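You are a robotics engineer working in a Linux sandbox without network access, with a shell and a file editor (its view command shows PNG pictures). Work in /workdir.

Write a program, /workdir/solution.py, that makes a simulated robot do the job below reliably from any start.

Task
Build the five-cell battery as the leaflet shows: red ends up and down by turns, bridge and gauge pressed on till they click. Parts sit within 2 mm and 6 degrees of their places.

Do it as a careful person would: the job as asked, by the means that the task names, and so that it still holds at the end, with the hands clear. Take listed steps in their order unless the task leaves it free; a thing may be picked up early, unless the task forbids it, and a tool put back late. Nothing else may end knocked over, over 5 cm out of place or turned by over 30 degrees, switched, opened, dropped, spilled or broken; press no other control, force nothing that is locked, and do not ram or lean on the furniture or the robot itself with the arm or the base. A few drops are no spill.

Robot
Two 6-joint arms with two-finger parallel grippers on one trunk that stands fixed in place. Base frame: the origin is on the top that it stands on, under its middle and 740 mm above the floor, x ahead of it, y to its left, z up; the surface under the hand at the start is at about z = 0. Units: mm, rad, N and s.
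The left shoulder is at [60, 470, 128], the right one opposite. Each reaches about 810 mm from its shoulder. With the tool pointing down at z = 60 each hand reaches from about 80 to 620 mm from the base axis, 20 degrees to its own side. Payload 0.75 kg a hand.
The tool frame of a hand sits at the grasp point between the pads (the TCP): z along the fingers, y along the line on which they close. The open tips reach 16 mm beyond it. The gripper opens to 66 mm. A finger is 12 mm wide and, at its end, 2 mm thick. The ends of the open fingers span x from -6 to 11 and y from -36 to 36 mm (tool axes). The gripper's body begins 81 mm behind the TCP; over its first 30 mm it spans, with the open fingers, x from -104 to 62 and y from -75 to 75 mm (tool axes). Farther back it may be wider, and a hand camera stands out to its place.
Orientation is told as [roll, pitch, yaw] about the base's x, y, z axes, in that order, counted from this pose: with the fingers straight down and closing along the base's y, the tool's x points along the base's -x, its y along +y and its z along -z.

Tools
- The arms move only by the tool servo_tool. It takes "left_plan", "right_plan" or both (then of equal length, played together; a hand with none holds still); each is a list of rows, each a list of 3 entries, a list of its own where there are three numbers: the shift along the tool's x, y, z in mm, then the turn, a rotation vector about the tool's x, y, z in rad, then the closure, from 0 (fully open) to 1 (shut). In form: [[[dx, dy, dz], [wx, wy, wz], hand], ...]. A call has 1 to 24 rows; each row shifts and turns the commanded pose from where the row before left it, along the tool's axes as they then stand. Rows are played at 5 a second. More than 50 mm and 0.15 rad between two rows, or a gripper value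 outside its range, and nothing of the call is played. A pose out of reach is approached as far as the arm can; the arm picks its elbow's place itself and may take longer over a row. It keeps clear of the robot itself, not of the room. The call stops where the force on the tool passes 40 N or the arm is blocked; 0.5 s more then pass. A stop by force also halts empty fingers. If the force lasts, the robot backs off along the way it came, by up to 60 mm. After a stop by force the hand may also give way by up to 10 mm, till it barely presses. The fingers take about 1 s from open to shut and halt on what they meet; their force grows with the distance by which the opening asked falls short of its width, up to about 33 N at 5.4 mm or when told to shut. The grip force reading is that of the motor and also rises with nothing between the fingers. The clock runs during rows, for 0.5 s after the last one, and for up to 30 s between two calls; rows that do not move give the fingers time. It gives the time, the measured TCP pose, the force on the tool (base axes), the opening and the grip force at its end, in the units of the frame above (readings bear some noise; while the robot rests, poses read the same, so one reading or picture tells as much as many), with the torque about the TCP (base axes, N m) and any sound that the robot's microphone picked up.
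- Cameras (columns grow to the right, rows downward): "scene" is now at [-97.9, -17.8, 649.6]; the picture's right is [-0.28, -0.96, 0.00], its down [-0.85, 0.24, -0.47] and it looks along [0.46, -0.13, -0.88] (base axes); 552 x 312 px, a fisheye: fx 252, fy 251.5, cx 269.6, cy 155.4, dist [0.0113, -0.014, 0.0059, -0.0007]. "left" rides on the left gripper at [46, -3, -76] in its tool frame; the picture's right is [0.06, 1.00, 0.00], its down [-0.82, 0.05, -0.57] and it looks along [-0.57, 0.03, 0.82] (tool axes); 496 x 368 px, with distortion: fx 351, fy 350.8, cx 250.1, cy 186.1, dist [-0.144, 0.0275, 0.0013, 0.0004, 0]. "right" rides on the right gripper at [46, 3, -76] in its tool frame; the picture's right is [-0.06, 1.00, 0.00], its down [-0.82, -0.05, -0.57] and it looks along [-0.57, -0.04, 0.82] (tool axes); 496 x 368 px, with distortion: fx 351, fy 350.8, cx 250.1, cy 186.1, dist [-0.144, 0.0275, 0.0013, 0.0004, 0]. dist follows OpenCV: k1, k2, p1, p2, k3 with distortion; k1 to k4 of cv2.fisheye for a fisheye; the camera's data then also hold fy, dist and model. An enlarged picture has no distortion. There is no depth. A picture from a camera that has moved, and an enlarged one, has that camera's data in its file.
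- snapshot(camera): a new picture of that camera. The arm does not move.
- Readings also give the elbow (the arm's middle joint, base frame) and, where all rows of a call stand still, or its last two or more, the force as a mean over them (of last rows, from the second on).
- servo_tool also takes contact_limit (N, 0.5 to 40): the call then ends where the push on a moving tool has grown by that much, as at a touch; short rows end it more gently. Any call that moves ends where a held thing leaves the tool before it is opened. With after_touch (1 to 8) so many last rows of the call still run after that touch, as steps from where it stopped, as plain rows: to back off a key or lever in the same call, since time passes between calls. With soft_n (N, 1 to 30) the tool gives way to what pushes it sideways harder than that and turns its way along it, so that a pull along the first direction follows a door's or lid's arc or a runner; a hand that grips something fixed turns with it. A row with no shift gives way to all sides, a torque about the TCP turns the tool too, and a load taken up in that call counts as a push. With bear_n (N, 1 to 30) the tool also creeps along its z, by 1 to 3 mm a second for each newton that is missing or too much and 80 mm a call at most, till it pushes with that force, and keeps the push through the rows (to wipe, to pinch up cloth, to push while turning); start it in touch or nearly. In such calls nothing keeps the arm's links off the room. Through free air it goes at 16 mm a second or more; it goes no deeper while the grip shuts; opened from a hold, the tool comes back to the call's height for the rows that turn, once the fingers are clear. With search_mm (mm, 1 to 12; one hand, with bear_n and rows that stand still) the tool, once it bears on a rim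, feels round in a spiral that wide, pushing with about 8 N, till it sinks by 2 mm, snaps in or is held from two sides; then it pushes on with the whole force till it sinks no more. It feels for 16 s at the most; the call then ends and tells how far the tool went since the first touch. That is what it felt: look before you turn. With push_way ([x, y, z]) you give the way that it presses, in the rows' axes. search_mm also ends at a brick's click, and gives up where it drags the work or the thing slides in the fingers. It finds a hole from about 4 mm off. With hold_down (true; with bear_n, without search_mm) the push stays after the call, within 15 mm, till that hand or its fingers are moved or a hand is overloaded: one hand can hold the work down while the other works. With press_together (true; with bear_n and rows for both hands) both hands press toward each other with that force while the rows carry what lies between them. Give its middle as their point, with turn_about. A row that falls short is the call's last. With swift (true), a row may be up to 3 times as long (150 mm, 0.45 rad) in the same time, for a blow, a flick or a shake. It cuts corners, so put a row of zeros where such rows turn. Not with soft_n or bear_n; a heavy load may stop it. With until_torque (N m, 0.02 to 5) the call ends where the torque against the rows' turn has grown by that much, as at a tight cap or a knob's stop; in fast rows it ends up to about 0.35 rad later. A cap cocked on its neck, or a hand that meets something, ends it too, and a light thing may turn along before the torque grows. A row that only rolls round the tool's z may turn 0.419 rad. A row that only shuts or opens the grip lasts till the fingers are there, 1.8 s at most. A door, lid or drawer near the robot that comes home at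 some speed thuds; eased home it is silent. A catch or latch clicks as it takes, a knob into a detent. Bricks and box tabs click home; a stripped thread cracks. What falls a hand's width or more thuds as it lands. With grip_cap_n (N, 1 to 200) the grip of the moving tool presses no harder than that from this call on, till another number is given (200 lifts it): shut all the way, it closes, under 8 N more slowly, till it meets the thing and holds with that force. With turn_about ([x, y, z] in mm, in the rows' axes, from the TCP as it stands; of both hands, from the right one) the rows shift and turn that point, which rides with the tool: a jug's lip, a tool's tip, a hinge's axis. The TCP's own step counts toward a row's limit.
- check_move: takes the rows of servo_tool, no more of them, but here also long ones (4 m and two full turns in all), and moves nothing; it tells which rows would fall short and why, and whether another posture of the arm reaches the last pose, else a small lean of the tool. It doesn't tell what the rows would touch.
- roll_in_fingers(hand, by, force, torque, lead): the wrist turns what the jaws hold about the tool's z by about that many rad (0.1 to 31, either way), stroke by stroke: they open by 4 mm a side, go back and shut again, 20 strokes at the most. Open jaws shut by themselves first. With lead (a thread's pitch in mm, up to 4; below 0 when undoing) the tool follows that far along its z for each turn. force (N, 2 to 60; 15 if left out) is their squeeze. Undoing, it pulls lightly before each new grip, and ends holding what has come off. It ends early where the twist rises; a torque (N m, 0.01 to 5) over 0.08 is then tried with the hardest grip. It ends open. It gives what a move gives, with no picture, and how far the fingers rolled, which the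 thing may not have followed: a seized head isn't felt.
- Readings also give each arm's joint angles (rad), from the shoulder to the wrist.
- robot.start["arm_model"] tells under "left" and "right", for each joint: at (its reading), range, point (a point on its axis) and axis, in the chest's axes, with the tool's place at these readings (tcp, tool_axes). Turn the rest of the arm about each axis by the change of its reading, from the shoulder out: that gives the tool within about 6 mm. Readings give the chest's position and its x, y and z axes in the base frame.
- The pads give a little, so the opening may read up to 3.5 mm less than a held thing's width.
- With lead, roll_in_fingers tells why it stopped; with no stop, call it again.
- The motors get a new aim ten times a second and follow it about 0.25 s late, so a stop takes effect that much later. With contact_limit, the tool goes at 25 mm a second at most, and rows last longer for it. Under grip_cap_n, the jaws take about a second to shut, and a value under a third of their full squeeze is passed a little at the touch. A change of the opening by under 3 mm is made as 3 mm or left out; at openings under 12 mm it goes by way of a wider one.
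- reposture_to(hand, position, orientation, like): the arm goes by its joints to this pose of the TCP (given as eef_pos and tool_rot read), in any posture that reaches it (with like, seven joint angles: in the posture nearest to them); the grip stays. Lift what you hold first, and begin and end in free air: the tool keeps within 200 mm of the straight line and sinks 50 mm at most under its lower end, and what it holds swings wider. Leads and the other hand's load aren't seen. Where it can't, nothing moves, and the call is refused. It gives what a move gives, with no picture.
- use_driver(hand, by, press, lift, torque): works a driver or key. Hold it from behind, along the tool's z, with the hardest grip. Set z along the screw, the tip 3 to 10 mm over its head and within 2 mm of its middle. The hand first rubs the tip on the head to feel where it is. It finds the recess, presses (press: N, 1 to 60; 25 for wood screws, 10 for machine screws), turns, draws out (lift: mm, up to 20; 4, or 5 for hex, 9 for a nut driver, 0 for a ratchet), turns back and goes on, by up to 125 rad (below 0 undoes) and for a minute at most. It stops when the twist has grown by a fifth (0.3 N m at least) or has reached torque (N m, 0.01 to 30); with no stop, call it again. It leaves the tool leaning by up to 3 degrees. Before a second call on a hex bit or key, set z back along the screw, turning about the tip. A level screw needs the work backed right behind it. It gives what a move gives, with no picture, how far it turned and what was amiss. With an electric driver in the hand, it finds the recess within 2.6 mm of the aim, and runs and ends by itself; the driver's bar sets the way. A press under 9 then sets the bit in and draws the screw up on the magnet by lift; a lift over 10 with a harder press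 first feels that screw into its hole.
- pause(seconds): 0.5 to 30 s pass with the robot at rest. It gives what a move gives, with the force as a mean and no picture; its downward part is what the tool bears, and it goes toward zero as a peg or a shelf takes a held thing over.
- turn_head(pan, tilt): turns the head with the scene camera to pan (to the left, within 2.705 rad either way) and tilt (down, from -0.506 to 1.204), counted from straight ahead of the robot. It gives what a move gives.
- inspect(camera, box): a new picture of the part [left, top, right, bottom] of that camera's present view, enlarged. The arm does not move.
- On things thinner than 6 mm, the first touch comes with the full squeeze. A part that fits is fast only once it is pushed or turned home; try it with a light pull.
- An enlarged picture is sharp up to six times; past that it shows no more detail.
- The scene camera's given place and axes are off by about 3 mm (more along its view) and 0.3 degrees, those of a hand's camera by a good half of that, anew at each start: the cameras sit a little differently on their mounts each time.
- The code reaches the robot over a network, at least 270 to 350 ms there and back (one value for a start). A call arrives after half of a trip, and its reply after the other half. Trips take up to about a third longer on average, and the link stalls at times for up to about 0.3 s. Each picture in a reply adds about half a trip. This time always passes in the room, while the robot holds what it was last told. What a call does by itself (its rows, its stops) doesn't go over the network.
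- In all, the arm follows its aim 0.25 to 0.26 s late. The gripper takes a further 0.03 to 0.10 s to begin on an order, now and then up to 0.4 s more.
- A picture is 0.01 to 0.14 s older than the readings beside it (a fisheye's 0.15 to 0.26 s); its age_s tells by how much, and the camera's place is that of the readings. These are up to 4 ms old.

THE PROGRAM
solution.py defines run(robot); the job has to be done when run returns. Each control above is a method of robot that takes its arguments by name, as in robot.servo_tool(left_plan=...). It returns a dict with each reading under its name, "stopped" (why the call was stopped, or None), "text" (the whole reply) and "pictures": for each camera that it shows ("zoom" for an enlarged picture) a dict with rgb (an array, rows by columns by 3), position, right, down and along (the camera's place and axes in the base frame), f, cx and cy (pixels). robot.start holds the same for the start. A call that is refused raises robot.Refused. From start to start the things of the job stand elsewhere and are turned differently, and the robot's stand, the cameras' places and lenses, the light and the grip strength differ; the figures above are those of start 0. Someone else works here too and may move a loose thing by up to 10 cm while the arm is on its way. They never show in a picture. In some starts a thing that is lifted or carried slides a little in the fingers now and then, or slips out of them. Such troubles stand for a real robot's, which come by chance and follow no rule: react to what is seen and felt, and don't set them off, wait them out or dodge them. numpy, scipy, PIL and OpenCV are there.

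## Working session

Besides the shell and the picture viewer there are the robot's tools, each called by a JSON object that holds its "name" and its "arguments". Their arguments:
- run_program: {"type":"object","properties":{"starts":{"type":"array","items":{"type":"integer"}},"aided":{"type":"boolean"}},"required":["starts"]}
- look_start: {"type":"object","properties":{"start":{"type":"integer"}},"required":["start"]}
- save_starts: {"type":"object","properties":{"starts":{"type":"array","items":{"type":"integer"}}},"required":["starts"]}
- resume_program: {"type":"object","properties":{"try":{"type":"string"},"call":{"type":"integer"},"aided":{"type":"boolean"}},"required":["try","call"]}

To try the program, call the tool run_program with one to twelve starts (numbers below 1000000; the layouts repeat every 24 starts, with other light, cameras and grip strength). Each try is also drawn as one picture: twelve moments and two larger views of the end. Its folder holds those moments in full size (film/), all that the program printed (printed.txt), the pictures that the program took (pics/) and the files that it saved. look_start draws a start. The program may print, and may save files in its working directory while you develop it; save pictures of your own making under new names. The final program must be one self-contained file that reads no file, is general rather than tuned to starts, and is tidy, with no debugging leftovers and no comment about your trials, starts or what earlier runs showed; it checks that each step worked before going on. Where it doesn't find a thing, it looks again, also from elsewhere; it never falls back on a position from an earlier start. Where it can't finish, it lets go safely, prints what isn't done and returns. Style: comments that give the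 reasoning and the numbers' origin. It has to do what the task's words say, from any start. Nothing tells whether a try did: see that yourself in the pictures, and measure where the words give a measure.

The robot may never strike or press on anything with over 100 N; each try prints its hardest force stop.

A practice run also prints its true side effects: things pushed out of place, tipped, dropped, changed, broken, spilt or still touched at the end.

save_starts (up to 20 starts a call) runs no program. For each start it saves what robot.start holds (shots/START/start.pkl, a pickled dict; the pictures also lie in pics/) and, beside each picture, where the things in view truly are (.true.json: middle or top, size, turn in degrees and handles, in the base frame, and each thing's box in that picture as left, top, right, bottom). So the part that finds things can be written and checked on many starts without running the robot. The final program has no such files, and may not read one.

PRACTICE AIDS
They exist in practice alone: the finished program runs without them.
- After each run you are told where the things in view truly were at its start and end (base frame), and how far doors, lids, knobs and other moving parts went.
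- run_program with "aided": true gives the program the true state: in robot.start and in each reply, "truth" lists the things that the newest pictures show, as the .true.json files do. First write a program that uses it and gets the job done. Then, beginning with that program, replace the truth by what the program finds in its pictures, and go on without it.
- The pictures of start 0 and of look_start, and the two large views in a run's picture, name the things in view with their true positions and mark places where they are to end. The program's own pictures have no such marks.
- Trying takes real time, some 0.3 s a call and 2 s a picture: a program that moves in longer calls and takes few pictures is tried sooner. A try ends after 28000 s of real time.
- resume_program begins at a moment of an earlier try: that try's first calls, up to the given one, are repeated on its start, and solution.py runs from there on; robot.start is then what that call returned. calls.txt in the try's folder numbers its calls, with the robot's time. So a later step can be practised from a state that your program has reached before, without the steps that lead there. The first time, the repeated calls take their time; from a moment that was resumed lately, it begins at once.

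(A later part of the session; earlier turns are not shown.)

```bash
cd /workdir; cat src/p1*.py src/p2*.py src/p3*.py
```

```text
"""Build the five-cell battery with the right arm.

Every thing on the bench has a model made of boxes and cylinders. Its edges are fitted to the
pictures, and one Kalman filter turns these fits into the poses of the things and into the
errors of the arm's joints and of both cameras. Each part is looked at before it is gripped,
again in the fingers, and once more in its place. Units: mm, rad, N and s.
"""
import re
from collections import namedtuple
from contextlib import contextmanager
from itertools import groupby, product
from operator import itemgetter

import cv2
import numpy as np
from scipy.signal import fftconvolve
from scipy.sparse.csgraph import dijkstra
from scipy.spatial.transform import Rotation

first = itemgetter(0)


class Trouble(Exception):
    """A step did not go as it should; the bench has to be looked over again."""


class Halted(Trouble):
    """The arm did not get to the end of a move."""


class Dropped(Trouble):
    """The part has left the fingers."""


# ---------------------------------------------------------------- poses, as 4 x 4 matrices

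def frame(rotation=np.eye(3), origin=(0, 0, 0)):
    pose = np.eye(4)
    pose[:3, :3], pose[:3, 3] = rotation, origin
    return pose


def shift(x=0, y=0, z=0):
    return frame(origin=(x, y, z))


def turn(x=0, y=0, z=0):
    return frame(cv2.Rodrigues(np.array([x, y, z], float))[0])


def inv(pose):
    return frame(pose[:3, :3].T, -pose[:3, :3].T @ pose[:3, 3])


def apply(pose, points):
    return np.asarray(points, float) @ pose[:3, :3].T + pose[:3, 3]


def step(x):
    """The pose of a twist: three shifts, then a rotation vector."""
    return shift(*x[:3]) @ turn(*x[3:])


def twist(pose):
    return np.r_[pose[:3, 3], Rotation.from_matrix(pose[:3, :3]).as_rotvec()]


def adjoint(pose):
    """Carries a small twist from the axes of `pose` into those that `pose` is given in."""
    rotation = pose[:3, :3]
    return np.block([[rotation, np.cross(pose[:3, 3], rotation.T).T], [np.zeros((3, 3)), rotation]])


def spread(sigmas, axes=np.eye(4)):
    """Covariance of a pose whose six errors are independent along `axes`, given in its own frame."""
    carry = adjoint(axes)
    return carry @ np.diag(np.square(sigmas)) @ carry.T


def level_at(pose, point):
    """The bench's axes at a point of a thing, in the thing's frame."""
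    return inv(pose) @ frame(origin=apply(pose, point))


def lifted(pose, height):
    return shift(z=height) @ pose


def circle(count):
    return np.linspace(0, 2 * np.pi, count, endpoint=False)


BALL = np.array([way / np.linalg.norm(way) for way in np.array(list(product((-1, 0, 1), repeat=3))) if way.any()])


# ---------------------------------------------------------------- shapes

TABLE, BLACK, ORANGE, PURPLE, RED, GREEN, WOOD, GREY, METAL, PAPER = range(10)
EDGE_GAP = 1.5                      # between the points at which an edge is looked for


class Prism:
    """An upright box or cylinder in its thing's frame, less its holes.

    `rims` tells which of its lower and upper rim are sharp enough to measure by.
    """

    def __init__(self, paint, middle, half, z, corner=0., holes=(), rims=(True, True)):
        self.paint, self.z, self.corner, self.holes, self.sharp = paint, z, corner, holes, rims
        self.middle, self.half = np.array(middle, float), np.array(half, float)
        self.round = corner >= max(half)

    def span(self, origin, rays):
        """Where each ray (a column) enters and leaves the prism, and through which faces."""
        a, b = (self.z[0] - origin[2]) / rays[2], (self.z[1] - origin[2]) / rays[2]
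        enter, leave = np.minimum(a, b), np.maximum(a, b)
        face_in, face_out = np.zeros((2, len(a)), int)
        start = origin[:2] - self.middle
        if self.round:
            norm = rays[0] ** 2 + rays[1] ** 2
            nearest = -(start @ rays[:2]) / norm
            square = nearest ** 2 - (start @ start - self.corner ** 2) / norm
            chord = np.sqrt(np.maximum(square, 0))
            slabs = [(np.where(square > 0, nearest - chord, np.inf), nearest + chord)]
        else:
            ends = [((-h - s) / r, (h - s) / r) for h, s, r in zip(self.half, start, rays)]
            slabs = [(np.minimum(a, b), np.maximum(a, b)) for a, b in ends]
        for face, (a, b) in enumerate(slabs, 1):
            face_in[a > enter], face_out[b < leave] = face, face
            enter, leave = np.maximum(enter, a), np.minimum(leave, b)
        return enter, leave, face_in, face_out

    def hit(self, origin, rays):
        enter, leave, face, _ = self.span(origin, rays)
        for k, hole in enumerate(self.holes, 1):
            a, b, _, wall = hole.span(origin, rays)
            inside = (a <= enter + 1e-6) & (b > enter)
            enter, face = np.where(inside, b, enter), np.where(inside, wall + 3 * k, face)
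        return np.where((enter < leave - 1e-6) & (enter > 0), enter, np.inf), face

    def outline(self, gap):
        """Points round the prism's footprint, and its direction at each."""
        if self.round:
            angle = circle(max(12, int(2 * np.pi * self.corner / gap)))
            out = np.c_[np.cos(angle), np.sin(angle)]
            return self.middle + self.corner * out, out[:, ::-1] * [-1, 1]
        points, along = [], []
        for out in np.array([(1, 0), (-1, 0), (0, 1), (0, -1)]):
            length = self.half @ abs(out[::-1]) - max(self.corner, 0.4)
            for s in np.linspace(-length, length, max(2, int(2 * length / gap))):
                points.append(self.middle + out * self.half + s * out[::-1])
                along.append(out[::-1])
        return np.array(points), np.array(along)

    def rims(self):
        """Rows of a point on a sharp rim and the rim's direction there."""
        points, along = self.outline(EDGE_GAP)
        flat = np.zeros(len(points))
        own = [np.c_[points, flat + z, along, flat] for z, sharp in zip(self.z, self.sharp) if sharp]
        return own + [rim for hole in self.holes for rim in hole.rims()]

    def uprights(self, eye):
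        """The same for a box's upright edges, or for a cylinder's outline as seen from `eye`."""
        low, high = self.z
        if high - low < 3 or (self.corner > 1 and not self.round):
            return []
        if self.round:
            sight = eye[:2] - self.middle
            wide = np.arccos(min(1, self.corner / np.hypot(*sight)))
            angle = np.arctan2(sight[1], sight[0]) + np.array([wide, -wide])
            feet = self.middle + self.corner * np.c_[np.cos(angle), np.sin(angle)]
        else:
            feet = self.middle + (self.half - 0.3 * self.corner) * list(product((1, -1), repeat=2))
        heights = np.linspace(low + 1, high - 1, int((high - low) / EDGE_GAP))
        return [np.array([(*foot, z, 0, 0, 1) for foot in feet for z in heights])]

    def moved(self, pose):
        """The same prism in a frame whose axes are parallel to its own, or opposite."""
        ends = apply(pose, [(*self.middle, z) for z in self.z])
        order = 1 if pose[2, 2] > 0 else -1
        return Prism(self.paint, ends[0, :2], self.half, ends[::order, 2], self.corner,
                     [hole.moved(pose) for hole in self.holes], self.sharp[::order])

    def distance(self, points):
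        """How far each point is from the prism, its holes filled; below 0 inside it."""
        side = abs(points[:, :2] - self.middle) - self.half + self.corner
        side = np.hypot(*np.maximum(side, 0).T) + np.minimum(side.max(1), 0) - self.corner
        up = np.maximum(self.z[0] - points[:, 2], points[:, 2] - self.z[1])
        return np.hypot(np.maximum(side, 0), np.maximum(up, 0)) + np.minimum(np.maximum(side, up), 0)


def disc(paint, middle, radius, z, **more):
    return Prism(paint, middle, (radius, radius), z, radius, **more)


class Kind:
    """The model of a thing: its prisms, the colours that betray it and the ways it can rest.

    The rare ways are believed only where they fit a picture better by a tenth. `lean` is how far it
    may be from level as it rests: a loose part may lie over a board's edge.
    """

    def __init__(self, name, colours, prisms, rests=(np.eye(4),), rare=(), lean=0.15):
        self.name, self.colours, self.prisms, self.lean = name, colours, prisms, lean
        self.rests = [(rest, 1) for rest in rests] + [(rest, 0.9) for rest in rare]
        self.rims = np.vstack([rim for prism in prisms for rim in prism.rims()])
        low = np.min([[*(p.middle - p.half), p.z[0]] for p in prisms], 0)
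        high = np.max([[*(p.middle + p.half), p.z[1]] for p in prisms], 0)
        self.corners = np.array(list(product(*zip(low, high))))
        self.middle, self.half, self.radius = (low + high) / 2, (high - low) / 2, np.linalg.norm(high - low) / 2
        self.skin = np.array([(*point, z) for p in prisms for point in p.outline(6)[0]
                              for z in np.linspace(*p.z, 2 + int((p.z[1] - p.z[0]) / 12))])

    def edges(self, eye):
        return np.vstack([self.rims] + [edge for prism in self.prisms for edge in prism.uprights(eye)])

    def distance(self, points):
        return np.min([prism.distance(points) for prism in self.prisms], 0)


# ---------------------------------------------------------------- the things, as measured in close-ups

# In the finished battery all these frames are parallel: x along the row of cells, the card on the -y side.
SOCKETS = [(24 * k, 0) for k in range(-2, 3)]
POSTS = [(-72, 0), (72, 0)]
BASE_TOP = 6                        # of the two wooden boards and of the holder's plate
BEVEL = 1.0                         # their lower edges show this far above the table
LEVEL = 1e-3
UPPER_RIM, NO_RIM = (False, True), (False, False)
UPRIGHT, OVERTURNED = np.eye(4), turn(x=np.pi)
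ON_ITS_SIDE = turn(x=np.pi / 2), turn(x=-np.pi / 2)

HOLDER = Kind("holder", [BLACK], [
    Prism(BLACK, (0, -8.1), (81.8, 29.8), (BEVEL, BASE_TOP), 5),
    Prism(BLACK, (0, 0), (62, 14), (BASE_TOP, 26), 3,
          [disc(None, at, radius, z, rims=UPPER_RIM) for radius, z in ((11, (24.6, 26)), (9.5, (BASE_TOP, 24.6)))
           for at in SOCKETS]),
    *[disc(METAL, at, 5, (BASE_TOP, 6.3), rims=UPPER_RIM) for at in SOCKETS],
    *[disc(BLACK, at, 6.4, (BASE_TOP, 48.3)) for at in POSTS],
    *[disc(BLACK, at, 3.9, (48.3, 77), rims=NO_RIM) for at in POSTS],
    *[Prism(BLACK, (x, -28), (3.2, 4), (BASE_TOP, 24.6)) for x in (-28.25, 28.25)]],
    lean=LEVEL)
CARD = Kind("card", [GREEN, BLACK], [
    Prism(GREEN, (0, 0), (28, 0.8), (-19, 19)),
    Prism(BLACK, (-15.1, -1.9), (5.9, 1.1), (2.8, 12.3)),
    Prism(BLACK, (14.5, -2.9), (5.5, 2.1), (1, 11)),
    *[Prism(METAL, (x, -2.9), (2.6, 2.1), (-5.5, 0), 2, rims=NO_RIM) for x in (-6.7, 1.2)]],
    rare=ON_ITS_SIDE)
CELL = Kind("cell", [PURPLE, RED], [
    disc(PURPLE, (0, 0), 9.1, (-31.9, 20.1)),
    disc(RED, (0, 0), 9.1, (20.1, 31.8), rims=UPPER_RIM),
    disc(METAL, (0, 0), 4.6, (31.8, 32.4), rims=UPPER_RIM),
    disc(METAL, (0, 0), 6.9, (-32.3, -31.9), rims=(True, False))],
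    (UPRIGHT, OVERTURNED, ON_ITS_SIDE[0]))
SPACER = Kind("spacer", [ORANGE], [
    Prism(ORANGE, (0, 0), (80, 14), (-4, 4), 4,
          [disc(None, at, 10, (-4, 4)) for at in SOCKETS] + [disc(None, at, 4.5, (-4, 4)) for at in POSTS])])
BRIDGE = Kind("bridge", [ORANGE, RED], [
    Prism(ORANGE, (0, 0), (81.7, 15.8), (-6.4, 7), 4),
    Prism(ORANGE, (0, 0), (19.5, 11.6), (7, 12.2), 0, [Prism(None, (0, 0), (17.4, 9.4), (7, 12.2))]),
    *[disc(paint, (x, 0), 5.85, (7, 15.1)) for paint, x in ((RED, -52), (BLACK, 52))],
    *[disc(METAL, (x, 0), 2.4, (15.1, 16.3), rims=UPPER_RIM) for x in (-52, 52)]],
    rare=(OVERTURNED, *ON_ITS_SIDE))
GAUGE = Kind("gauge", [BLACK, GREEN], [
    Prism(BLACK, (0, 0), (17, 8.85), (-8.35, 8.35), 1),
    *[Prism(GREEN, (7.06 * k, 0), (2.7, 4.55), (8.35, 8.95), rims=UPPER_RIM) for k in (-1.5, -0.5, 0.5, 1.5)]],
    (UPRIGHT, ON_ITS_SIDE[0]), (turn(x=np.pi / 4), OVERTURNED, turn(y=np.pi / 2)))
# Turned so, a part keeps its outline and differs only in its colours.
LOOK_ALIKES = {CARD: [turn(z=np.pi)], CELL: [OVERTURNED], BRIDGE: [turn(z=np.pi)], GAUGE: [OVERTURNED, *ON_ITS_SIDE]}
# Their holes repeat, so a part of them fits a picture just as well when it is off by a whole socket.
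REPEATING = HOLDER, SPACER
RACK = Kind("rack", [WOOD], [
    Prism(WOOD, (0, 0), (80, 65), (BEVEL, BASE_TOP)),
    *[Prism(GREY, (0, y), (xs[-1] + 16.5, 14), (BASE_TOP, 21.7), 4,
            [disc(None, (x, y), 10.2, (BASE_TOP, 21.7), rims=UPPER_RIM) for x in xs])
      for y, xs in ((-28, (-50, 0, 50)), (28, (-25, 25)))]],
    lean=LEVEL)
BOARD = Kind("parts board", [WOOD], [
    Prism(WOOD, (0, 0), (95, 85), (BEVEL, BASE_TOP)),
    *[Prism(GREY, (x, -67), (3.2, 4), (BASE_TOP, 20)) for x in (-68.3, -11.7)]],
    lean=LEVEL)
# The leaflet is an A3 sheet on a stand. It is known by its large drawing of the battery from above.
LEAFLET = Kind("leaflet", [ORANGE, BLACK], [
    Prism(PAPER, (0, 148.5), (210, 148.5), (-3, 0)),
    Prism(BLACK, (101.5, 46), (92.5, 34), (0, 0.1), 6, rims=UPPER_RIM),
    Prism(ORANGE, (101.5, 55), (92.5, 18), (0.1, 0.2), 4, rims=UPPER_RIM),
    Prism(BLACK, (101.5, 55), (20, 11), (0.2, 0.3), rims=UPPER_RIM)],
    (turn(x=np.radians(62)),), lean=0.03)
# What belongs to the robot and the room, in the base frame. The arm's base is three tiers under the shoulder.
ARM_BASE = [Kind("arm's base", [], [disc(BLACK, (60, -470), radius, (0, top))])
            for radius, top in ((110, 18), (74, 80), (52, 150))]
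KEEP_OUT = Kind("zone round the base", [], [disc(BLACK, (60, -470), 110, (-50, 87))])      # as check_move tells it
FIXTURES = ARM_BASE + [Kind("mast", [], [disc(GREY, (0, 0), 55, (0, 650))]),
                       Kind("wall", [], [Prism(PAPER, (300, -750), (600, 100), (0, 900))])]
```

```bash
cd /workdir; cat src/p4*.py; cat dev/layer.py
```

```text
# ---------------------------------------------------------------- vision

# The paints' colours under white light, the table's taken as 1.
PALETTE = np.array([(1, 1, 1), (.25, .25, .27), (1.2, .62, .12), (.55, .35, .85), (1.1, .22, .2), (.22, .52, .27),
                    (1.05, .85, .55), (.7, .7, .72), (.95, .95, .95), (1.25, 1.18, 1.08)])
SEEN_AS = np.array([TABLE, BLACK, ORANGE, PURPLE, RED, GREEN, WOOD, TABLE, TABLE, TABLE])
Edges = namedtuple("Edges", "points pixels normals before beyond")
Fit = namedtuple("Fit", "pose information quality")
GOOD, FAIR = 0.8, 0.55              # merits: a true fit in plain view is over the first, a false one under the second
SCATTER = np.random.default_rng(0).normal(size=(40, 6))     # where a poor fit begins again, in sigmas


class Picture:
    """An enlarged picture, which is free of distortion, with its colours balanced on the table's.

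    Its paints are named on a grid of samples, `pitch` pixels apart.
    """

    def __init__(self, data, white, pitch=3):
        self.f, self.centre = data["f"], np.array([data["cx"], data["cy"]])
        self.pose, self.rgb, self.pitch = camera_pose(data), data["rgb"], pitch
        self.size = np.array(self.rgb.shape[1::-1])
        self.soft = cv2.GaussianBlur(self.rgb.astype(np.float32), (0, 0), 0.8) / np.float32(white)
        self.paints = name_paints(self.soft[::pitch, ::pitch].copy())
        self.samples = np.indices(self.paints.shape)[::-1].reshape(2, -1).T * pitch
        self.hidden = np.zeros(self.paints.shape, np.uint8)

    def hide(self, corners):
        """Mark what lies behind a convex piece of the robot."""
        if (corners[:, 2] > 5).sum() > 2:
            outline = cv2.convexHull(np.int32(self.pixels(corners[corners[:, 2] > 5]) / self.pitch * 16))
            cv2.fillConvexPoly(self.hidden, outline, 1, shift=4)

    def pixels(self, points):
        return points[..., :2] / np.maximum(points[..., 2:], 1) * self.f + self.centre

    def rays(self, pixels):
        return np.c_[(pixels - self.centre) / self.f, np.ones(len(pixels))]

    def shows(self, pixels):
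        inside = ((pixels > 4) & (pixels < self.size - 5)).all(1)
        column, row = np.clip(pixels / self.pitch + 0.5, 0, np.array(self.hidden.shape[::-1]) - 1).astype(int).T
        return inside & (self.hidden[row, column] == 0)


def name_paints(colours):
    """The likeliest paint of each pixel, by bounds that lie between the palette's hues. A glare turns orange pink."""
    hue, saturation, value = cv2.split(cv2.cvtColor(colours, cv2.COLOR_RGB2HSV))
    tinted = (saturation > 0.2) & (saturation * value > 0.06)
    return np.select([tinted & ((hue < 13) | (hue > 330)),
                      tinted & (hue < 48) & (saturation > np.interp(hue, (20, 32), (0.3, 0.7))),
                      tinted & (hue < 56) & (value > 0.3),
                      tinted & (hue >= 56) & (hue < 175),
                      tinted & (hue > 245),
                      value < 0.5],
                     [RED, ORANGE, WOOD, GREEN, PURPLE, BLACK], TABLE)


def camera_pose(data):
    axes = np.array([data["right"], data["down"], data["along"]]).T
    return frame(Rotation.from_matrix(axes).as_matrix(), data["position"])


def cast(bodies, rays):
    """Depth, paint, face and body that each ray meets first; bodies are (kind, pose in the camera)."""
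    depth = np.full(len(rays), np.inf)
    paint, face, body = np.zeros(len(rays), int), np.zeros(len(rays), int), np.full(len(rays), -1)
    unit = rays / np.linalg.norm(rays, axis=1)[:, None]
    for n, (kind, pose) in enumerate(bodies):
        middle = apply(pose, kind.middle)
        near = np.flatnonzero(middle @ middle - (unit @ middle) ** 2 < kind.radius ** 2)
        eye, own = inv(pose)[:3, 3], (rays[near] @ pose[:3, :3]).T + 1e-12
        for k, prism in enumerate(kind.prisms if len(near) else ()):
            distance, side = prism.hit(eye, own)
            first = distance < depth[near]
            met = near[first]
            depth[met], paint[met], body[met] = distance[first], prism.paint, n
            face[met] = (n * 64 + k + 1) * 64 + side[first]
    return depth, paint, face, body


def sketch(picture, bodies):
    """The paint that each sample should show, and the number of the body there."""
    _, paint, _, body = cast(bodies, picture.rays(picture.samples))
    return SEEN_AS[paint].reshape(picture.paints.shape), body.reshape(picture.paints.shape)


def grown(mask, by):
    return cv2.dilate(np.uint8(mask), np.ones((2 * by + 1,) * 2)) > 0


def unexplained(picture, bodies):
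    """The samples that show neither the robot nor the paint of one of these bodies."""
    paint, body = sketch(picture, bodies)
    free = picture.hidden == 0
    for colour in range(BLACK, GREY):
        free &= ~(grown(paint == colour, 1) & (picture.paints == colour))
    for n, (kind, _) in enumerate(bodies):
        if kind is LEAFLET:         # its many small drawings are not in the model
            free &= body != n
    return free


def misses(picture, kind):
    """How much each sample speaks against the body's being there; a foreign paint may just lie on top of it."""
    return np.where(np.isin(picture.paints, [TABLE, WOOD, *kind.colours]), 1, 0.25)


def agreement(picture, bodies):
    """For each colour of the first body, how many samples agree with the picture and how many bear on it."""
    kind = bodies[0][0]
    paint, body = sketch(picture, bodies)
    shown, counts = picture.hidden == 0, []
    near = grown((body == 0) & (paint != TABLE), 3) & shown
    for colour in kind.colours:
        due, seen = (body == 0) & (paint == colour) & shown, picture.paints == colour
        lacking = misses(picture, kind)[due & ~grown(seen, 1)].sum()
        counts.append(((due & seen).sum(), lacking + (near & seen & ~grown(paint == colour, 1)).sum()))
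    return np.array(counts)[:, 0], np.sum(counts, 1) + 1


def likeness(picture, bodies, pose):
    """The share of agreement at this pose. Colours count by the root of their area, so a small one has its say."""
    hits, total = agreement(picture, [(bodies[0][0], pose)] + bodies[1:])
    return (hits / np.sqrt(total)).sum() / np.sqrt(total).sum()


def mistaken(picture, bodies, pose):
    """Whether the colours speak clearly for the first body's lying the other way round."""
    return any(likeness(picture, bodies, pose @ turned) > likeness(picture, bodies, pose) + 0.1
               for turned in LOOK_ALIKES.get(bodies[0][0], ()))


def slide(picture, free, kind, pose, doubt):
    """Move a body across the picture, as far as `doubt` allows, to where its paints match best; with the score."""
    paint = sketch(picture, [(kind, pose)])[0]
    own = paint != TABLE
    if not own.any():
        return 0, pose
    layers = [(grown(own, 2) & ~own, -0.5 * np.isin(picture.paints, kind.colours))]
    layers += [(paint == colour, np.where(picture.paints == colour, 1, -misses(picture, kind)))
               for colour in kind.colours]
    score = sum(fftconvolve(np.float32(votes * free), np.float32(mask[::-1, ::-1])) for mask, votes in layers)
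    moves = (np.indices(score.shape).reshape(2, -1).T - own.shape + 1)[:, ::-1] * picture.pitch
    ray = picture.rays(picture.samples[own.ravel()].mean(0)[None])
    middle = apply(inv(pose), ray * apply(pose, kind.middle)[2])
    jacobian = slopes(picture, pose, middle[[0, 0]], np.eye(2))
    firmness = np.linalg.inv(jacobian @ doubt @ jacobian.T)
    best = np.argmax(score.ravel() - 1e6 * ((moves @ firmness * moves).sum(1) > 16))      # within four sigmas
    return score.flat[best], pose @ step(doubt @ jacobian.T @ firmness @ moves[best])


def visible_edges(picture, bodies):
    """The edge points of the first body that show, with no other edge within 2.5 px to confuse them."""
    kind, pose = bodies[0]
    edges = kind.edges(inv(pose)[:3, 3])
    points = apply(pose, edges[:, :3])
    pixels = picture.pixels(points)
    along = picture.pixels(apply(pose, edges[:, :3] + 0.1 * edges[:, 3:])) - pixels
    length = np.hypot(*along.T) + 1e-9
    normals = along[:, ::-1] * [-1, 1] / length[:, None]
    keep = np.flatnonzero(picture.shows(pixels) & (points[:, 2] > 20) & (length * points[:, 2] > 0.02 * picture.f))
    keep = keep[cast(bodies, picture.rays(pixels[keep]))[0] > points[keep, 2] - 0.3]
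    probes = np.vstack([pixels[keep] + s * normals[keep] for s in (-2.5, -0.3, 0.3, 2.5)])
    _, paint, face, _ = (result.reshape(4, -1) for result in cast(bodies, picture.rays(probes)))
    plain = (paint[0] == paint[1]) & (paint[2] == paint[3]) & (face[1] != face[2])
    plain &= (paint[1] != paint[2]) | ((face[0] == face[1]) & (face[2] == face[3]))
    keep = keep[plain]
    return Edges(edges[keep, :3], pixels[keep], normals[keep], paint[1, plain], paint[2, plain])


def find_edges(picture, edges, reach):
    """How far along its normal each edge point really lies, and how distinct it is there (0 to 1)."""
    way = np.arange(-reach - 2, reach + 2.1, 0.5)
    lines = edges.pixels[:, None] + way[None, :, None] * edges.normals[:, None]
    aside = (edges.normals[:, ::-1] * [-1.5, 1.5])[:, None]
    colour = sum(cv2.remap(picture.soft, np.float32(lines + k * aside), None, cv2.INTER_LINEAR,
                           borderMode=cv2.BORDER_REPLICATE) for k in (-1, 0, 1)) / 3
    change, way = colour[:, 2:] - colour[:, :-2], way[1:-1]
    strength = np.linalg.norm(change, axis=2)
    # Between two paints that differ clearly, the colour has to change the right way.
    expected = PALETTE[edges.beyond] - PALETTE[edges.before]
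    contrast = np.linalg.norm(expected, axis=1)[:, None]
    strength[(contrast > 0.4) & (np.einsum("nkc,nc->nk", change, expected) < 0.2 * contrast * strength)] = 0
    peak = (strength[:, 1:-1] >= strength[:, :-2]) & (strength[:, 1:-1] > strength[:, 2:])
    score = peak * np.sqrt(strength[:, 1:-1]) * np.exp(-0.5 * (way[1:-1] / (0.6 * reach)) ** 2)
    best, rows = score.argmax(1) + 1, np.arange(len(score))
    a, b, c = (strength[rows, best + k] for k in (-1, 0, 1))
    weight = np.clip((b - 0.02) / 0.09, 0, 1) * (score.max(1) > 0)      # the grain reaches 0.02
    return (way[best] + 0.25 * (a - c) / np.minimum(a - 2 * b + c, -1e-6)) * (weight > 0), weight


def slopes(picture, pose, points, normals):
    """Pixels that each point moves along its normal per unit of the body's twist."""
    seen = apply(pose, points)
    pull = np.c_[normals, -(normals * seen[:, :2]).sum(1) / seen[:, 2]] * picture.f / seen[:, 2:] @ pose[:3, :3]
    return np.c_[pull, np.cross(points, pull)]


def fit_edges(picture, bodies, start, doubt, widest):
    """Fit the first body to the picture, from `start`; its listed pose is the prior, `doubt` its covariance.

    The quality is the share of its edges, by their contrast, that then lie within 1.2 px or 0.4 mm of a real one.
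    """
    (kind, prior), pose, firmness = bodies[0], start, np.linalg.inv(doubt)
    for reach in np.geomspace(widest, 3, 4):
        edges = visible_edges(picture, [(kind, pose)] + bodies[1:])
        if len(edges.points) < 12:
            return None
        offset, weight = find_edges(picture, edges, reach)
        jacobian = slopes(picture, pose, edges.points, edges.normals)
        so_far, x = twist(inv(prior) @ pose), np.zeros(6)
        for scale in reach / np.arange(1, 6):
            # Errors run alike along an edge, so each point counts as no better than half the reach.
            trust = weight / (1 + ((offset - jacobian @ x) / scale) ** 2) ** 2 / (reach / 2) ** 2
            information = jacobian.T @ (jacobian * trust[:, None])
            x = np.linalg.solve(information + firmness, jacobian.T @ (trust * offset) - firmness @ so_far)
        pose = pose @ step(x)
    clear = np.clip(np.linalg.norm(PALETTE[edges.beyond] - PALETTE[edges.before], axis=1) / 0.4, 0.1, 1)
    met = (abs(offset - jacobian @ x) < max(1.2, 0.4 * picture.f / pose[2, 3])) & (weight > 0.1)
    return Fit(pose, information, clear[met].sum() / (clear.sum() + 2))


def rated_fit(picture, bodies, start, doubt, widest):
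    """An edge fit, after its merit: 1 where all its edges and all its colours agree with the picture."""
    fit = fit_edges(picture, bodies, start, doubt, widest)
    if fit is None:
        return 0, None
    # A glare turns black as light as the table. The holder has edges enough to go by; the gauge, if nearly all are met.
    at_least = {HOLDER: fit.quality, GAUGE: 2 * fit.quality - 1.1}.get(bodies[0][0], 0)
    return (fit.quality + max(likeness(picture, bodies, fit.pose), at_least)) / 2, fit


def best_fit(picture, bodies, doubt, widest):
    """Fit the first body from its listed pose and, while that comes out poor, from elsewhere within `doubt`."""
    kind, prior = bodies[0]

    def starts():
        free, pose = unexplained(picture, bodies[1:]), prior
        for _ in range(2):
            pose = slide(picture, free, kind, pose, doubt)[1]
        yield pose
        yield from (prior @ step(jump) for jump in SCATTER @ np.linalg.cholesky(doubt).T)
        if kind is HOLDER and fit and doubt[0, 0] > 10 ** 2:        # one socket may have been taken for another
            yield from [fit.pose @ shift(*socket) for socket in SOCKETS]

    merit, fit = rated_fit(picture, bodies, prior, doubt, widest)
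    tried = [picture.pixels(apply(prior, kind.corners))]
    for start in starts() if merit < GOOD else ():
        corners = picture.pixels(apply(start, kind.corners))
        if merit < GOOD and abs(corners - tried).max((1, 2)).min() > 8:      # a fit reaches that far by itself
            tried.append(corners)
            merit, fit = max((merit, fit), rated_fit(picture, bodies, start, doubt, 10), key=first)
    moved = twist(inv(prior) @ fit.pose) if fit else np.zeros(6)
    return merit * (moved @ np.linalg.solve(doubt, moved) < 50), fit        # seven sigmas off, it is something else


def model_error(pose, points):
    """The covariance that no fit of these edge points gets below, as models and edges are off by 0.15 to 0.3 mm.

    From afar they are off by more. The distance is told by the size alone, so it is the worse the smaller
    the part that shows.
    """
    x, y, z = middle = apply(pose, points.mean(0))
    distance = np.linalg.norm(middle)
    sight = inv(pose) @ turn(z=np.arctan2(y, x)) @ turn(y=np.arccos(z / distance)) @ shift(z=distance)
    size = np.linalg.norm(apply(inv(sight), points)[:, :2].std(0))
    sigmas = np.array([0.15, 0.15, 0.3 * distance / size, 0.25 / size, 0.25 / size, 0.15 / size])
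    return spread(sigmas * max(1, distance / 300), sight)




# ================= development layer =================
import pickle, time, traceback, os, builtins
np.set_printoptions(precision=2, suppress=True, linewidth=200)
LOG = open("log.txt", "w"); SHOTS = []; T0 = time.time(); NOW = [0., 0, ""]
def log(*a):
    builtins.print(f"{NOW[0]:.0f}s c{NOW[1]}", *[f"{x:.2f}" if isinstance(x, float) else x for x in a], file=LOG, flush=True)
def print(*a):
    log("TROUBLE", *a); builtins.print(f"{NOW[0]:.0f}s", *a)
class Proxy:
    def __init__(s, robot): s.r = robot; s.start = robot.start; s.Refused = robot.Refused
    def __getattr__(s, name):
        def call(**k):
            r = getattr(s.r, name)(**k); NOW[1] += 1; NOW[0] = r.get("time") or NOW[0]
            extra = [l for l in r["text"].split("\n") if not l.startswith(("time", "left_", "right_", "chest", "head", "right joints", "taken", "left joints", "stops so far")) and "of its own" not in l]
            if extra and name != "check_move": log("TEXT", name, extra)
            return r
        return call
_rated = rated_fit; LAST = []
def rated_fit(picture, bodies, start, doubt, widest):
    m, fit = _rated(picture, bodies, start, doubt, widest); LAST.append((m, fit)); return m, fit
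_measure = Sight.measure; PNG = {}
def measure(self, picture, camera, thing, *a, **k):
    del LAST[:]
    bodies = self.bodies(camera, [thing] + self.known(thing)); prior, J = self.between(camera, thing); S = J @ self.doubt @ J.T
    v = _measure(self, picture, camera, thing, *a, **k)
    m, fit = max(LAST, key=first) if LAST else (0, None)
    cam = "hand" if camera is self.hand else "head"
    d = twist(inv(prior) @ fit.pose) if fit else np.zeros(6)
    log(f"  #{len(SHOTS)} {cam} {thing.kind.name} {v} m{m:.2f} q{fit.quality if fit else 0:.2f} n{len(LAST)} moved", d[:3].round(1), np.degrees(d[3:]).round(1), "sig", np.sqrt(np.diag(S))[:3].round(1))
    if PNG.get("of") is not picture: PNG.update(of=picture, png=cv2.imencode(".jpg", picture.rgb, [cv2.IMWRITE_JPEG_QUALITY, 97, cv2.IMWRITE_JPEG_SAMPLING_FACTOR, cv2.IMWRITE_JPEG_SAMPLING_FACTOR_444])[1])
    SHOTS.append(dict(call=NOW[1], cam=cam, bodies=[(k.name, p) for k, p in bodies], fit=fit.pose if fit else None, S=S, v=v, m=m,
                      png=PNG["png"], f=picture.f, centre=picture.centre, hidden=picture.hidden, pitch=picture.pitch, white=self.white[camera], phase=NOW[2], pose=camera.pose, tool=self.tool.pose, opening=self.arm.opening))
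    return v
Sight.measure = measure
def describe(x):
    if isinstance(x, Node): return x.kind.name + (f"@{x.pose[:3, 3].round()} up{x.pose[:3, 2].round(2)}" if x.found else "")
    if isinstance(x, Step): return x.name
    if isinstance(x, Move): return f"cost {x.cost:.1f} skew {x.skew} w{x.grip.width} at {apply(x.grip.pose, (2.5, 0, 16)).round()} dir {x.grip.pose[:3, 2].round(2)}"
    if isinstance(x, Kind): return x.name
    if isinstance(x, np.ndarray) and x.shape == (4, 4): return f"@{x[:3, 3].round()} up{x[:3, 2].round(2)}"
    return ""
def traced(cls, name, show=None):
    f = getattr(cls, name)
    def g(self, *a, **k):
        NOW[2] = name
        log("DO", name, *map(describe, a))
        return f(self, *a, **k)
    setattr(cls, name, g)
for name in TRACED: traced(Job, name)
_follow = Arm.follow
def follow(self, rows, *a, **k):
    try: _follow(self, rows, *a, **k)
    finally:
        e = tool_pose(self.joints)[:3, 3] - tool_pose(rows[-1])[:3, 3]
        log(f"    follow n{len(rows)} at", tool_pose(self.joints)[:3, 3].round(), "err", e.round(1), "dq", ((self.joints - rows[-1]) * 1e3).round().astype(int), "F", self.force, "w", self.opening)
Arm.follow = follow
_way = free_way; _arch = arch; TRIED = [0]
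def arch(*a): TRIED[0] += 1; return _arch(*a)
def free_way(start, goal, opening, obstacles, load):
    TRIED[0] = 0; way = _way(start, goal, opening, obstacles, load)
    gaps = np.array([clearance(q, opening, obstacles, SAFE, load) for q in way])
    if TRIED[0] > 15: log("WAY tried", TRIED[0], "gaps", gaps.round().astype(int)[::max(1, len(gaps) // 14)])
    return way
_take = Arm.take
def take(self, reply): _take(self, reply); self.force = reply["right_wrist_force"]
Arm.take = take
_lower = Job.lower
def lower(self, tool, height, force, rim=None):
    _lower(self, tool, height, force, rim)
    if rim: log("NOTE height", float(self.tool.pose[2, 3] - tool[2, 3]), (self.tool.pose[:2, 3] - tool[:2, 3]))
Job.lower = lower
_presume = Job.presume
def presume(self, part, stage, within):
    if within == 0.3: log("NOTE seat error", twist(inv(self.base(stage).pose @ stage.seat) @ part.pose))
    _presume(self, part, stage, within)
Job.presume = presume
_noted = Job.troubles_noted
@contextmanager
def troubles_noted(self):
    with _noted(self):
        try: yield
        except Trouble: raise
        except Exception: log("TROUBLE A bug", traceback.format_exc()); raise
Job.troubles_noted = troubles_noted
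class Saver(pickle.Pickler):
    def persistent_id(s, o):
        if isinstance(o, Proxy): return "robot"
        if isinstance(o, Kind): return ("kind", KINDS.index(o))
        if isinstance(o, type) and o.__name__ in ("Job", "Arm", "Sight", "Node", "Tool"): return ("class", o.__name__)
class Loader(pickle.Unpickler):
    def persistent_load(s, p): return s.robot if p == "robot" else KINDS[p[1]] if p[0] == "kind" else globals()[p[1]]
def save_state(job, tag):
    Saver(open(f"state_{tag}.pkl", "wb")).dump((NOW[1], job)); log("STATE", tag, "after call", NOW[1])
def load_state(robot, path):
    l = Loader(open(path, "rb")); l.robot = robot; NOW[1], job = l.load(); job.sight.__dict__.setdefault("refuted", []); return job
_carry = Job.carry_out
def carry_out(self, stage):
    k = ([i for i, s in enumerate(STEPS) if s is stage] + [-1])[0]
    save_state(self, f"c{NOW[1]}")
    if k == STOP_AT: raise SystemExit
    log("offsets deg", np.degrees(self.tool.offsets), "mount", twist(inv(self.sight.mount) @ self.sight.hand.local)[:3])
    return _carry(self, stage)
Job.carry_out = carry_out
_withdraw = Job.withdraw
def withdraw(self): save_state(self, f"c{NOW[1]}"); return _withdraw(self)
Job.withdraw = withdraw
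PATIENCE = min(PATIENCE, DEV_PATIENCE)
_run = run
def run(robot):
    robot = Proxy(robot)
    try:
        if RESUME: EXPERIMENT(load_state(robot, RESUME))
        else: _run(robot)
    except SystemExit: pass
    except Exception: log(traceback.format_exc()); builtins.print(traceback.format_exc()[-300:])
    log("END real", time.time() - T0, "cpu", time.process_time())
    pickle.dump(SHOTS, open("shots.pkl", "wb"))
```

```bash
cd /workdir; cat src/p5*.py src/p6*.py
```

```text
# ---------------------------------------------------------------- the arm

# The right arm's sizes and joint ranges, as robot.start["arm_model"] gives them (its third joint is fixed).
SHOULDER, UPPER_ARM, FOREARM, WRIST = np.array([60., -470., 128.]), np.array([60., 0., 300.]), 300., 199.8
# The ranges are cut by 0.1 rad to leave room for corrections. The elbow and the wrist's bend keep
# off their singularities, at 0.2 and 0 rad, near which the arm does not follow its aim.
LOWEST, HIGHEST = np.array([-2.95, -1.7, 0.7, -2.95, 0.3, -2.95]), np.array([2.95, 1.12, 3.0, 2.95, 2.1, 2.95])
DOWN = turn(y=np.pi)                # the tool's axes when its roll, pitch and yaw are 0
WIDE = 66.                          # the gripper's full opening


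def links(joints):
    """The frames after the six joints, the last of them moved out to the TCP."""
    waist = frame(origin=SHOULDER) @ turn(z=joints[0])
    upper = waist @ turn(y=joints[1])
    fore = upper @ shift(*UPPER_ARM) @ turn(y=joints[2])
    rolled = fore @ shift(z=FOREARM) @ turn(z=joints[3])
    bent = rolled @ turn(y=joints[4])
    return waist, upper, fore, rolled, bent, bent @ turn(z=joints[5]) @ shift(z=WRIST)


def tool_pose(joints):
    return links(joints)[-1]


def tool_slopes(joints):
    """The tool's twist per radian of each joint."""
    frames = links(joints)
    return np.array([adjoint(inv(frames[-1]) @ link)[:, axis] for link, axis in zip(frames, (5, 4, 4, 5, 4, 5))]).T


def joints_for(tool):
    """The elbow-up joint angles for a pose of the tool, or for many; out of reach, the arm points toward it."""
    x, y, z = np.moveaxis(tool[..., :3, 3] - WRIST * tool[..., :3, 2] - SHOULDER, -1, 0)
    upper, crook = np.linalg.norm(UPPER_ARM), np.arctan2(UPPER_ARM[0], UPPER_ARM[2])
    bend = np.arccos(np.clip((x ** 2 + y ** 2 + z ** 2 - upper ** 2 - FOREARM ** 2) / (2 * upper * FOREARM), -1, 1))
    lean = np.arctan2(np.hypot(x, y), z) - np.arctan2(FOREARM * np.sin(bend), upper + FOREARM * np.cos(bend))
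    waist, pitch = np.arctan2(y, x), lean + bend
    along = np.stack([np.sin(pitch) * np.cos(waist), np.sin(pitch) * np.sin(waist), np.cos(pitch)], -1)
    side = np.stack([-np.sin(waist), np.cos(waist), 0 * waist], -1)
    rest = np.stack([np.cross(side, along), side, along], -2) @ tool[..., :3, :3]      # the tool in the forearm's axes
    return np.stack([waist, lean - crook, bend + crook, np.arctan2(rest[..., 1, 2], rest[..., 0, 2]),
                     np.arccos(np.clip(rest[..., 2, 2], -1, 1)), np.arctan2(rest[..., 2, 1], -rest[..., 2, 0])], -1)


def spare_turn(joints):
    """How far each joint is from the nearer end of its range."""
    return np.minimum(joints - LOWEST, HIGHEST - joints)


def arch(start, goal, bulge, count=9):
    """A way from one set of joint angles to another, from whose middle the joints swerve by `bulge`."""
    shares = np.linspace(0, 1, count)
    way = start + np.outer(shares ** 2 * (3 - 2 * shares), goal - start) + np.outer(np.sin(np.pi * shares), bulge)
    return np.clip(way, np.min([LOWEST, start, goal], 0), np.max([HIGHEST, start, goal], 0))


def read_tool(reply):
    return frame(Rotation.from_euler("xyz", reply["right_tool_rot"]).as_matrix(), reply["right_eef_pos"]) @ DOWN


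def stride(before, after):
    """The move between two sets of joint angles, in rows of the longest kind (50 mm, 0.15 rad) less a margin."""
    move = twist(inv(tool_pose(before)) @ tool_pose(after))
    return max(np.linalg.norm(move[:3]) / 48, np.linalg.norm(move[3:]) / 0.144)


def paced(way, pace):
    """Rows along a list of joint angles, at `pace` of the top speed, gentle at both ends."""
    gone = np.cumsum([0] + [stride(a, b) + 1e-9 for a, b in zip(way, way[1:])])
    count = int(gone[-1] / pace + 2)
    speed = np.minimum(1, np.minimum(np.arange(count) + 0.7, count - 0.3 - np.arange(count)) / 2)
    marks = np.cumsum(speed) / speed.sum() * gone[-1]
    return list(np.array([np.interp(marks, gone, joint) for joint in np.transpose(way)]).T)


class Arm:
    """Drives the right arm by its joint readings, making up for the joints' sag and friction.

    A joint that turns comes to rest at its aim, plus its sag, less its drag in the way it turned.
    Both are learned after every free move, starting from what is usual for this arm.
    """

    def __init__(self, robot):
        self.robot, self.clicks = robot, 0
        self.load = None                # the width of what the fingers hold
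        self.take(robot.start)
        self.aim, self.closure = self.joints, 0.
        self.sag, self.drag = np.zeros(6), np.array([3, 17, 11, 4, 5, 4]) * 1e-3
        self.doubt = np.array([np.diag([8e-3, 0.3 * drag]) ** 2 for drag in self.drag])

    def take(self, reply):
        self.joints, self.opening = joints_for(read_tool(reply)), reply["right_grip_width"]
        self.push = reply["right_wrist_force"][2]
        self.clicks += bool(re.search("heard:.*(snap|click)", reply["text"]))

    def row(self, before, after):
        move = twist(inv(tool_pose(before)) @ tool_pose(after))
        return [move[:3].tolist(), move[3:].tolist(), self.closure]

    def play(self, aims, **options):
        """Send joint aims as rows, up to 24 a call; a step that is too long for one row is split."""
        way = [self.aim]
        for aim in aims:
            way.extend(np.linspace(way[-1], aim, int(1.03 * stride(way[-1], aim)) + 2)[1:])
        for part in np.array_split(np.arange(1, len(way)), (len(way) + 22) // 24):
            reply = self.robot.servo_tool(right_plan=[self.row(way[k - 1], way[k]) for k in part], **options)
            self.take(reply)
            self.aim = way[part[-1]]
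            halt = reply["stopped"] or ("a pose was out of reach" if "out of reach" in reply["text"] else "")
            if halt:
                self.aim = self.joints      # the next rows count from where the arm is
                self.doubt[:, 0, 0] += 8e-3 ** 2
            # The pads give by 3.5 mm at the most, so fingers that are 5 mm closer hold nothing.
            if self.load and ("left the tool" in halt or self.opening < self.load - 5):
                raise Dropped("the part has left the fingers")
            if halt:
                raise Halted(halt)

    def reaches(self, tool):
        """Whether the robot, which keeps a distance from its own body, would come to this reading of the tool."""
        way = [*arch(self.aim, joints_for(tool @ shift(z=-80)), (0, -0.35, 0, 0, 0, 0)), joints_for(tool) - self.sag]
        rows = [self.row(*pair) for pair in zip(way, way[1:])]
        return "fall short" not in self.robot.check_move(right_plan=rows)["text"]

    def follow(self, rows, opening=None, free=True, **options):
        """Move through these joint readings, one a row; `free` says that nothing is touched on the way."""
        if opening is not None:
            self.closure = 1 - float(opening) / WIDE
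        trail = [self.joints] * 3 + rows
        # A joint has to be led by its whole drag as soon as it is to turn by 2 mrad.
        ways = [np.clip((row - earlier) / 2e-3, -1, 1) for row, earlier in zip(rows, trail)]
        aims = [row - self.sag + way * self.drag for row, way in zip(rows, ways)]
        self.play(aims + aims[-1:], **options)
        # The sag changes with the posture. What each joint misses its goal by corrects its sag and its drag.
        self.doubt[:, 0, 0] += (1e-3 + 8e-3 * min(1, np.linalg.norm(rows[-1] - trail[0]))) ** 2
        for j in np.flatnonzero(abs(ways[-1]) == 1) if free else ():
            weights = np.array([1, -ways[-1][j]])
            gain = self.doubt[j] @ weights / (weights @ self.doubt[j] @ weights + 2e-3 ** 2)
            miss = np.clip(self.joints[j] - rows[-1][j], -0.03, 0.03)       # more than that is no sag
            self.sag[j], self.drag[j] = (self.sag[j], self.drag[j]) + gain * miss
            self.doubt[j] -= np.outer(gain, weights @ self.doubt[j])

    def grip(self, opening):
        """Work the fingers alone, and wait for them."""
        self.closure = 1 - float(opening) / WIDE
        self.play([self.aim] * 2)


def slab(*sections):
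    """Corners of a solid between two rectangles, each given as z, two x and two y."""
    return np.array([(x, y, z) for z, xs, ys in sections for x, y in product(xs, ys)], float)


def finger(side, opening):
    """A finger's three pieces in the tool's frame: a wedge, thin at the tip, whose pad leans back a little."""
    sections = [(z, xs, side * (opening / 2 + np.array(ys))) for z, xs, ys in (
        (16, (-3, 8), (0, 2)), (-30, (-19, 24), (3, 23)), (-52, (-28, 33), (5, 28)), (-75, (-20, 25), (6, 28)))]
    return [slab(*pair) for pair in zip(sections, sections[1:])]


def block(xs, ys, zs):
    return slab(*[(z, xs, ys) for z in zs])


# The finger rail, the camera, the bracket opposite it and the wrist, in the tool's frame. Like the fingers,
# they have the sizes that the robot's description gives, filled in from pictures of the hand.
HAND = [block((-24, 32), (-75, 75), (-75, -104)), block((32, 62), (-11, 11), (-68, -92)),
        block((-108, -20), (-26, 26), (-98, -150)), block((-42, 42), (-42, 42), (-104, -235))]


def studded(piece, gap):
    """Points on the faces of a piece, about `gap` apart."""
    corners = piece.reshape(2, 2, 2, 3)
    counts = [2 + int(np.linalg.norm(np.diff(corners, axis=k), axis=3).max() / gap) for k in range(3)]
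    shares = [np.linspace((1, 0), (0, 1), count) for count in counts]
    outer = np.ones(counts, bool)
    outer[1:-1, 1:-1, 1:-1] = False
    return np.einsum("ai,bj,ck,ijkx->abcx", *shares, corners)[outer]


# ---------------------------------------------------------------- what is known, and how well

class Node:
    """A frame that hangs on another one, or on the bench. Its error is a twist in its own axes."""

    def __init__(self, number, kind=None):
        self.slot, self.kind = slice(6 * number, 6 * number + 6), kind
        self.parent = self.local = None             # no local pose: not found yet, or lost
        self.heading = np.zeros(3)                  # the way its x pointed when it last left the fingers

    @property
    def found(self):
        return self.local is not None and (self.parent is None or self.parent.found)

    @property
    def pose(self):
        return self.parent.pose @ self.local if self.parent else self.local

    @property
    def skin(self):
        return apply(self.pose, self.kind.skin)

    def jacobian(self, size):
        rows = adjoint(inv(self.local)) @ self.parent.jacobian(size) if self.parent else np.zeros((6, size))
        rows[:, self.slot] += np.eye(6)
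        return rows

    def correct(self, error):
        if self.local is not None:
            self.local = self.local @ step(error)


class Tool(Node):
    """The true tool frame. Its errors are the six angles by which the joints differ from their readings."""
    found = True

    def __init__(self, number, arm):
        super().__init__(number)
        self.arm, self.offsets = arm, np.zeros(6)

    @property
    def joints(self):
        return self.arm.joints + self.offsets

    @property
    def pose(self):
        return tool_pose(self.joints)

    def jacobian(self, size):
        rows = np.zeros((6, size))
        rows[:, self.slot] = tool_slopes(self.joints)
        return rows

    def correct(self, error):
        self.offsets = self.offsets + error


class Belief:
    """One Kalman filter over the tool, the two cameras and all things."""

    def __init__(self, arm, kinds):
        self.tool, self.hand, self.head = Tool(0, arm), Node(1), Node(2)
        self.things = [Node(number, kind) for number, kind in enumerate(kinds, 3)]
        self.size = 6 * (3 + len(kinds))
        self.doubt = np.zeros((self.size, self.size))

    def put(self, node, parent, local, doubt):
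        """Forget all about a node, and hang it up anew."""
        node.parent, node.local = parent, local
        self.doubt[node.slot], self.doubt[:, node.slot] = 0, 0
        self.loosen(node, doubt)

    def loosen(self, node, doubt):
        self.doubt[node.slot, node.slot] += doubt

    def between(self, viewer, node):
        """The node's pose in the viewer's frame (None is the bench's), and how all errors bear on that."""
        if viewer is None:
            return node.pose, node.jacobian(self.size)
        pose = inv(viewer.pose) @ node.pose
        return pose, node.jacobian(self.size) - adjoint(inv(pose)) @ viewer.jacobian(self.size)

    def hand_over(self, node, parent):
        """From now on the node moves with this parent."""
        change = np.eye(self.size)
        node.local, change[node.slot] = self.between(parent, node)
        node.parent, self.doubt = parent, change @ self.doubt @ change.T

    def observe(self, jacobian, surprise, noise):
        gain = self.doubt @ jacobian.T @ np.linalg.inv(jacobian @ self.doubt @ jacobian.T + noise)
        keep = np.eye(self.size) - gain @ jacobian
        self.doubt = keep @ self.doubt @ keep.T + gain @ noise @ gain.T
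        for node in (self.tool, self.hand, self.head, *self.things):
            node.correct((gain @ surprise)[node.slot])

    def absorb(self, jacobian, doubt, moved, information, floor):
        """Take in an edge fit that has `moved` a pose from its prior, whose covariance was `doubt`."""
        strengths, ways = np.linalg.eigh(information)
        root = (ways * np.sqrt(np.maximum(strengths, 1e-9))).T
        alone = moved + np.linalg.solve(root.T @ root, np.linalg.solve(doubt, moved))     # without the prior's pull
        self.observe(root @ jacobian, root @ alone, np.eye(6) + root @ floor @ root.T)
```

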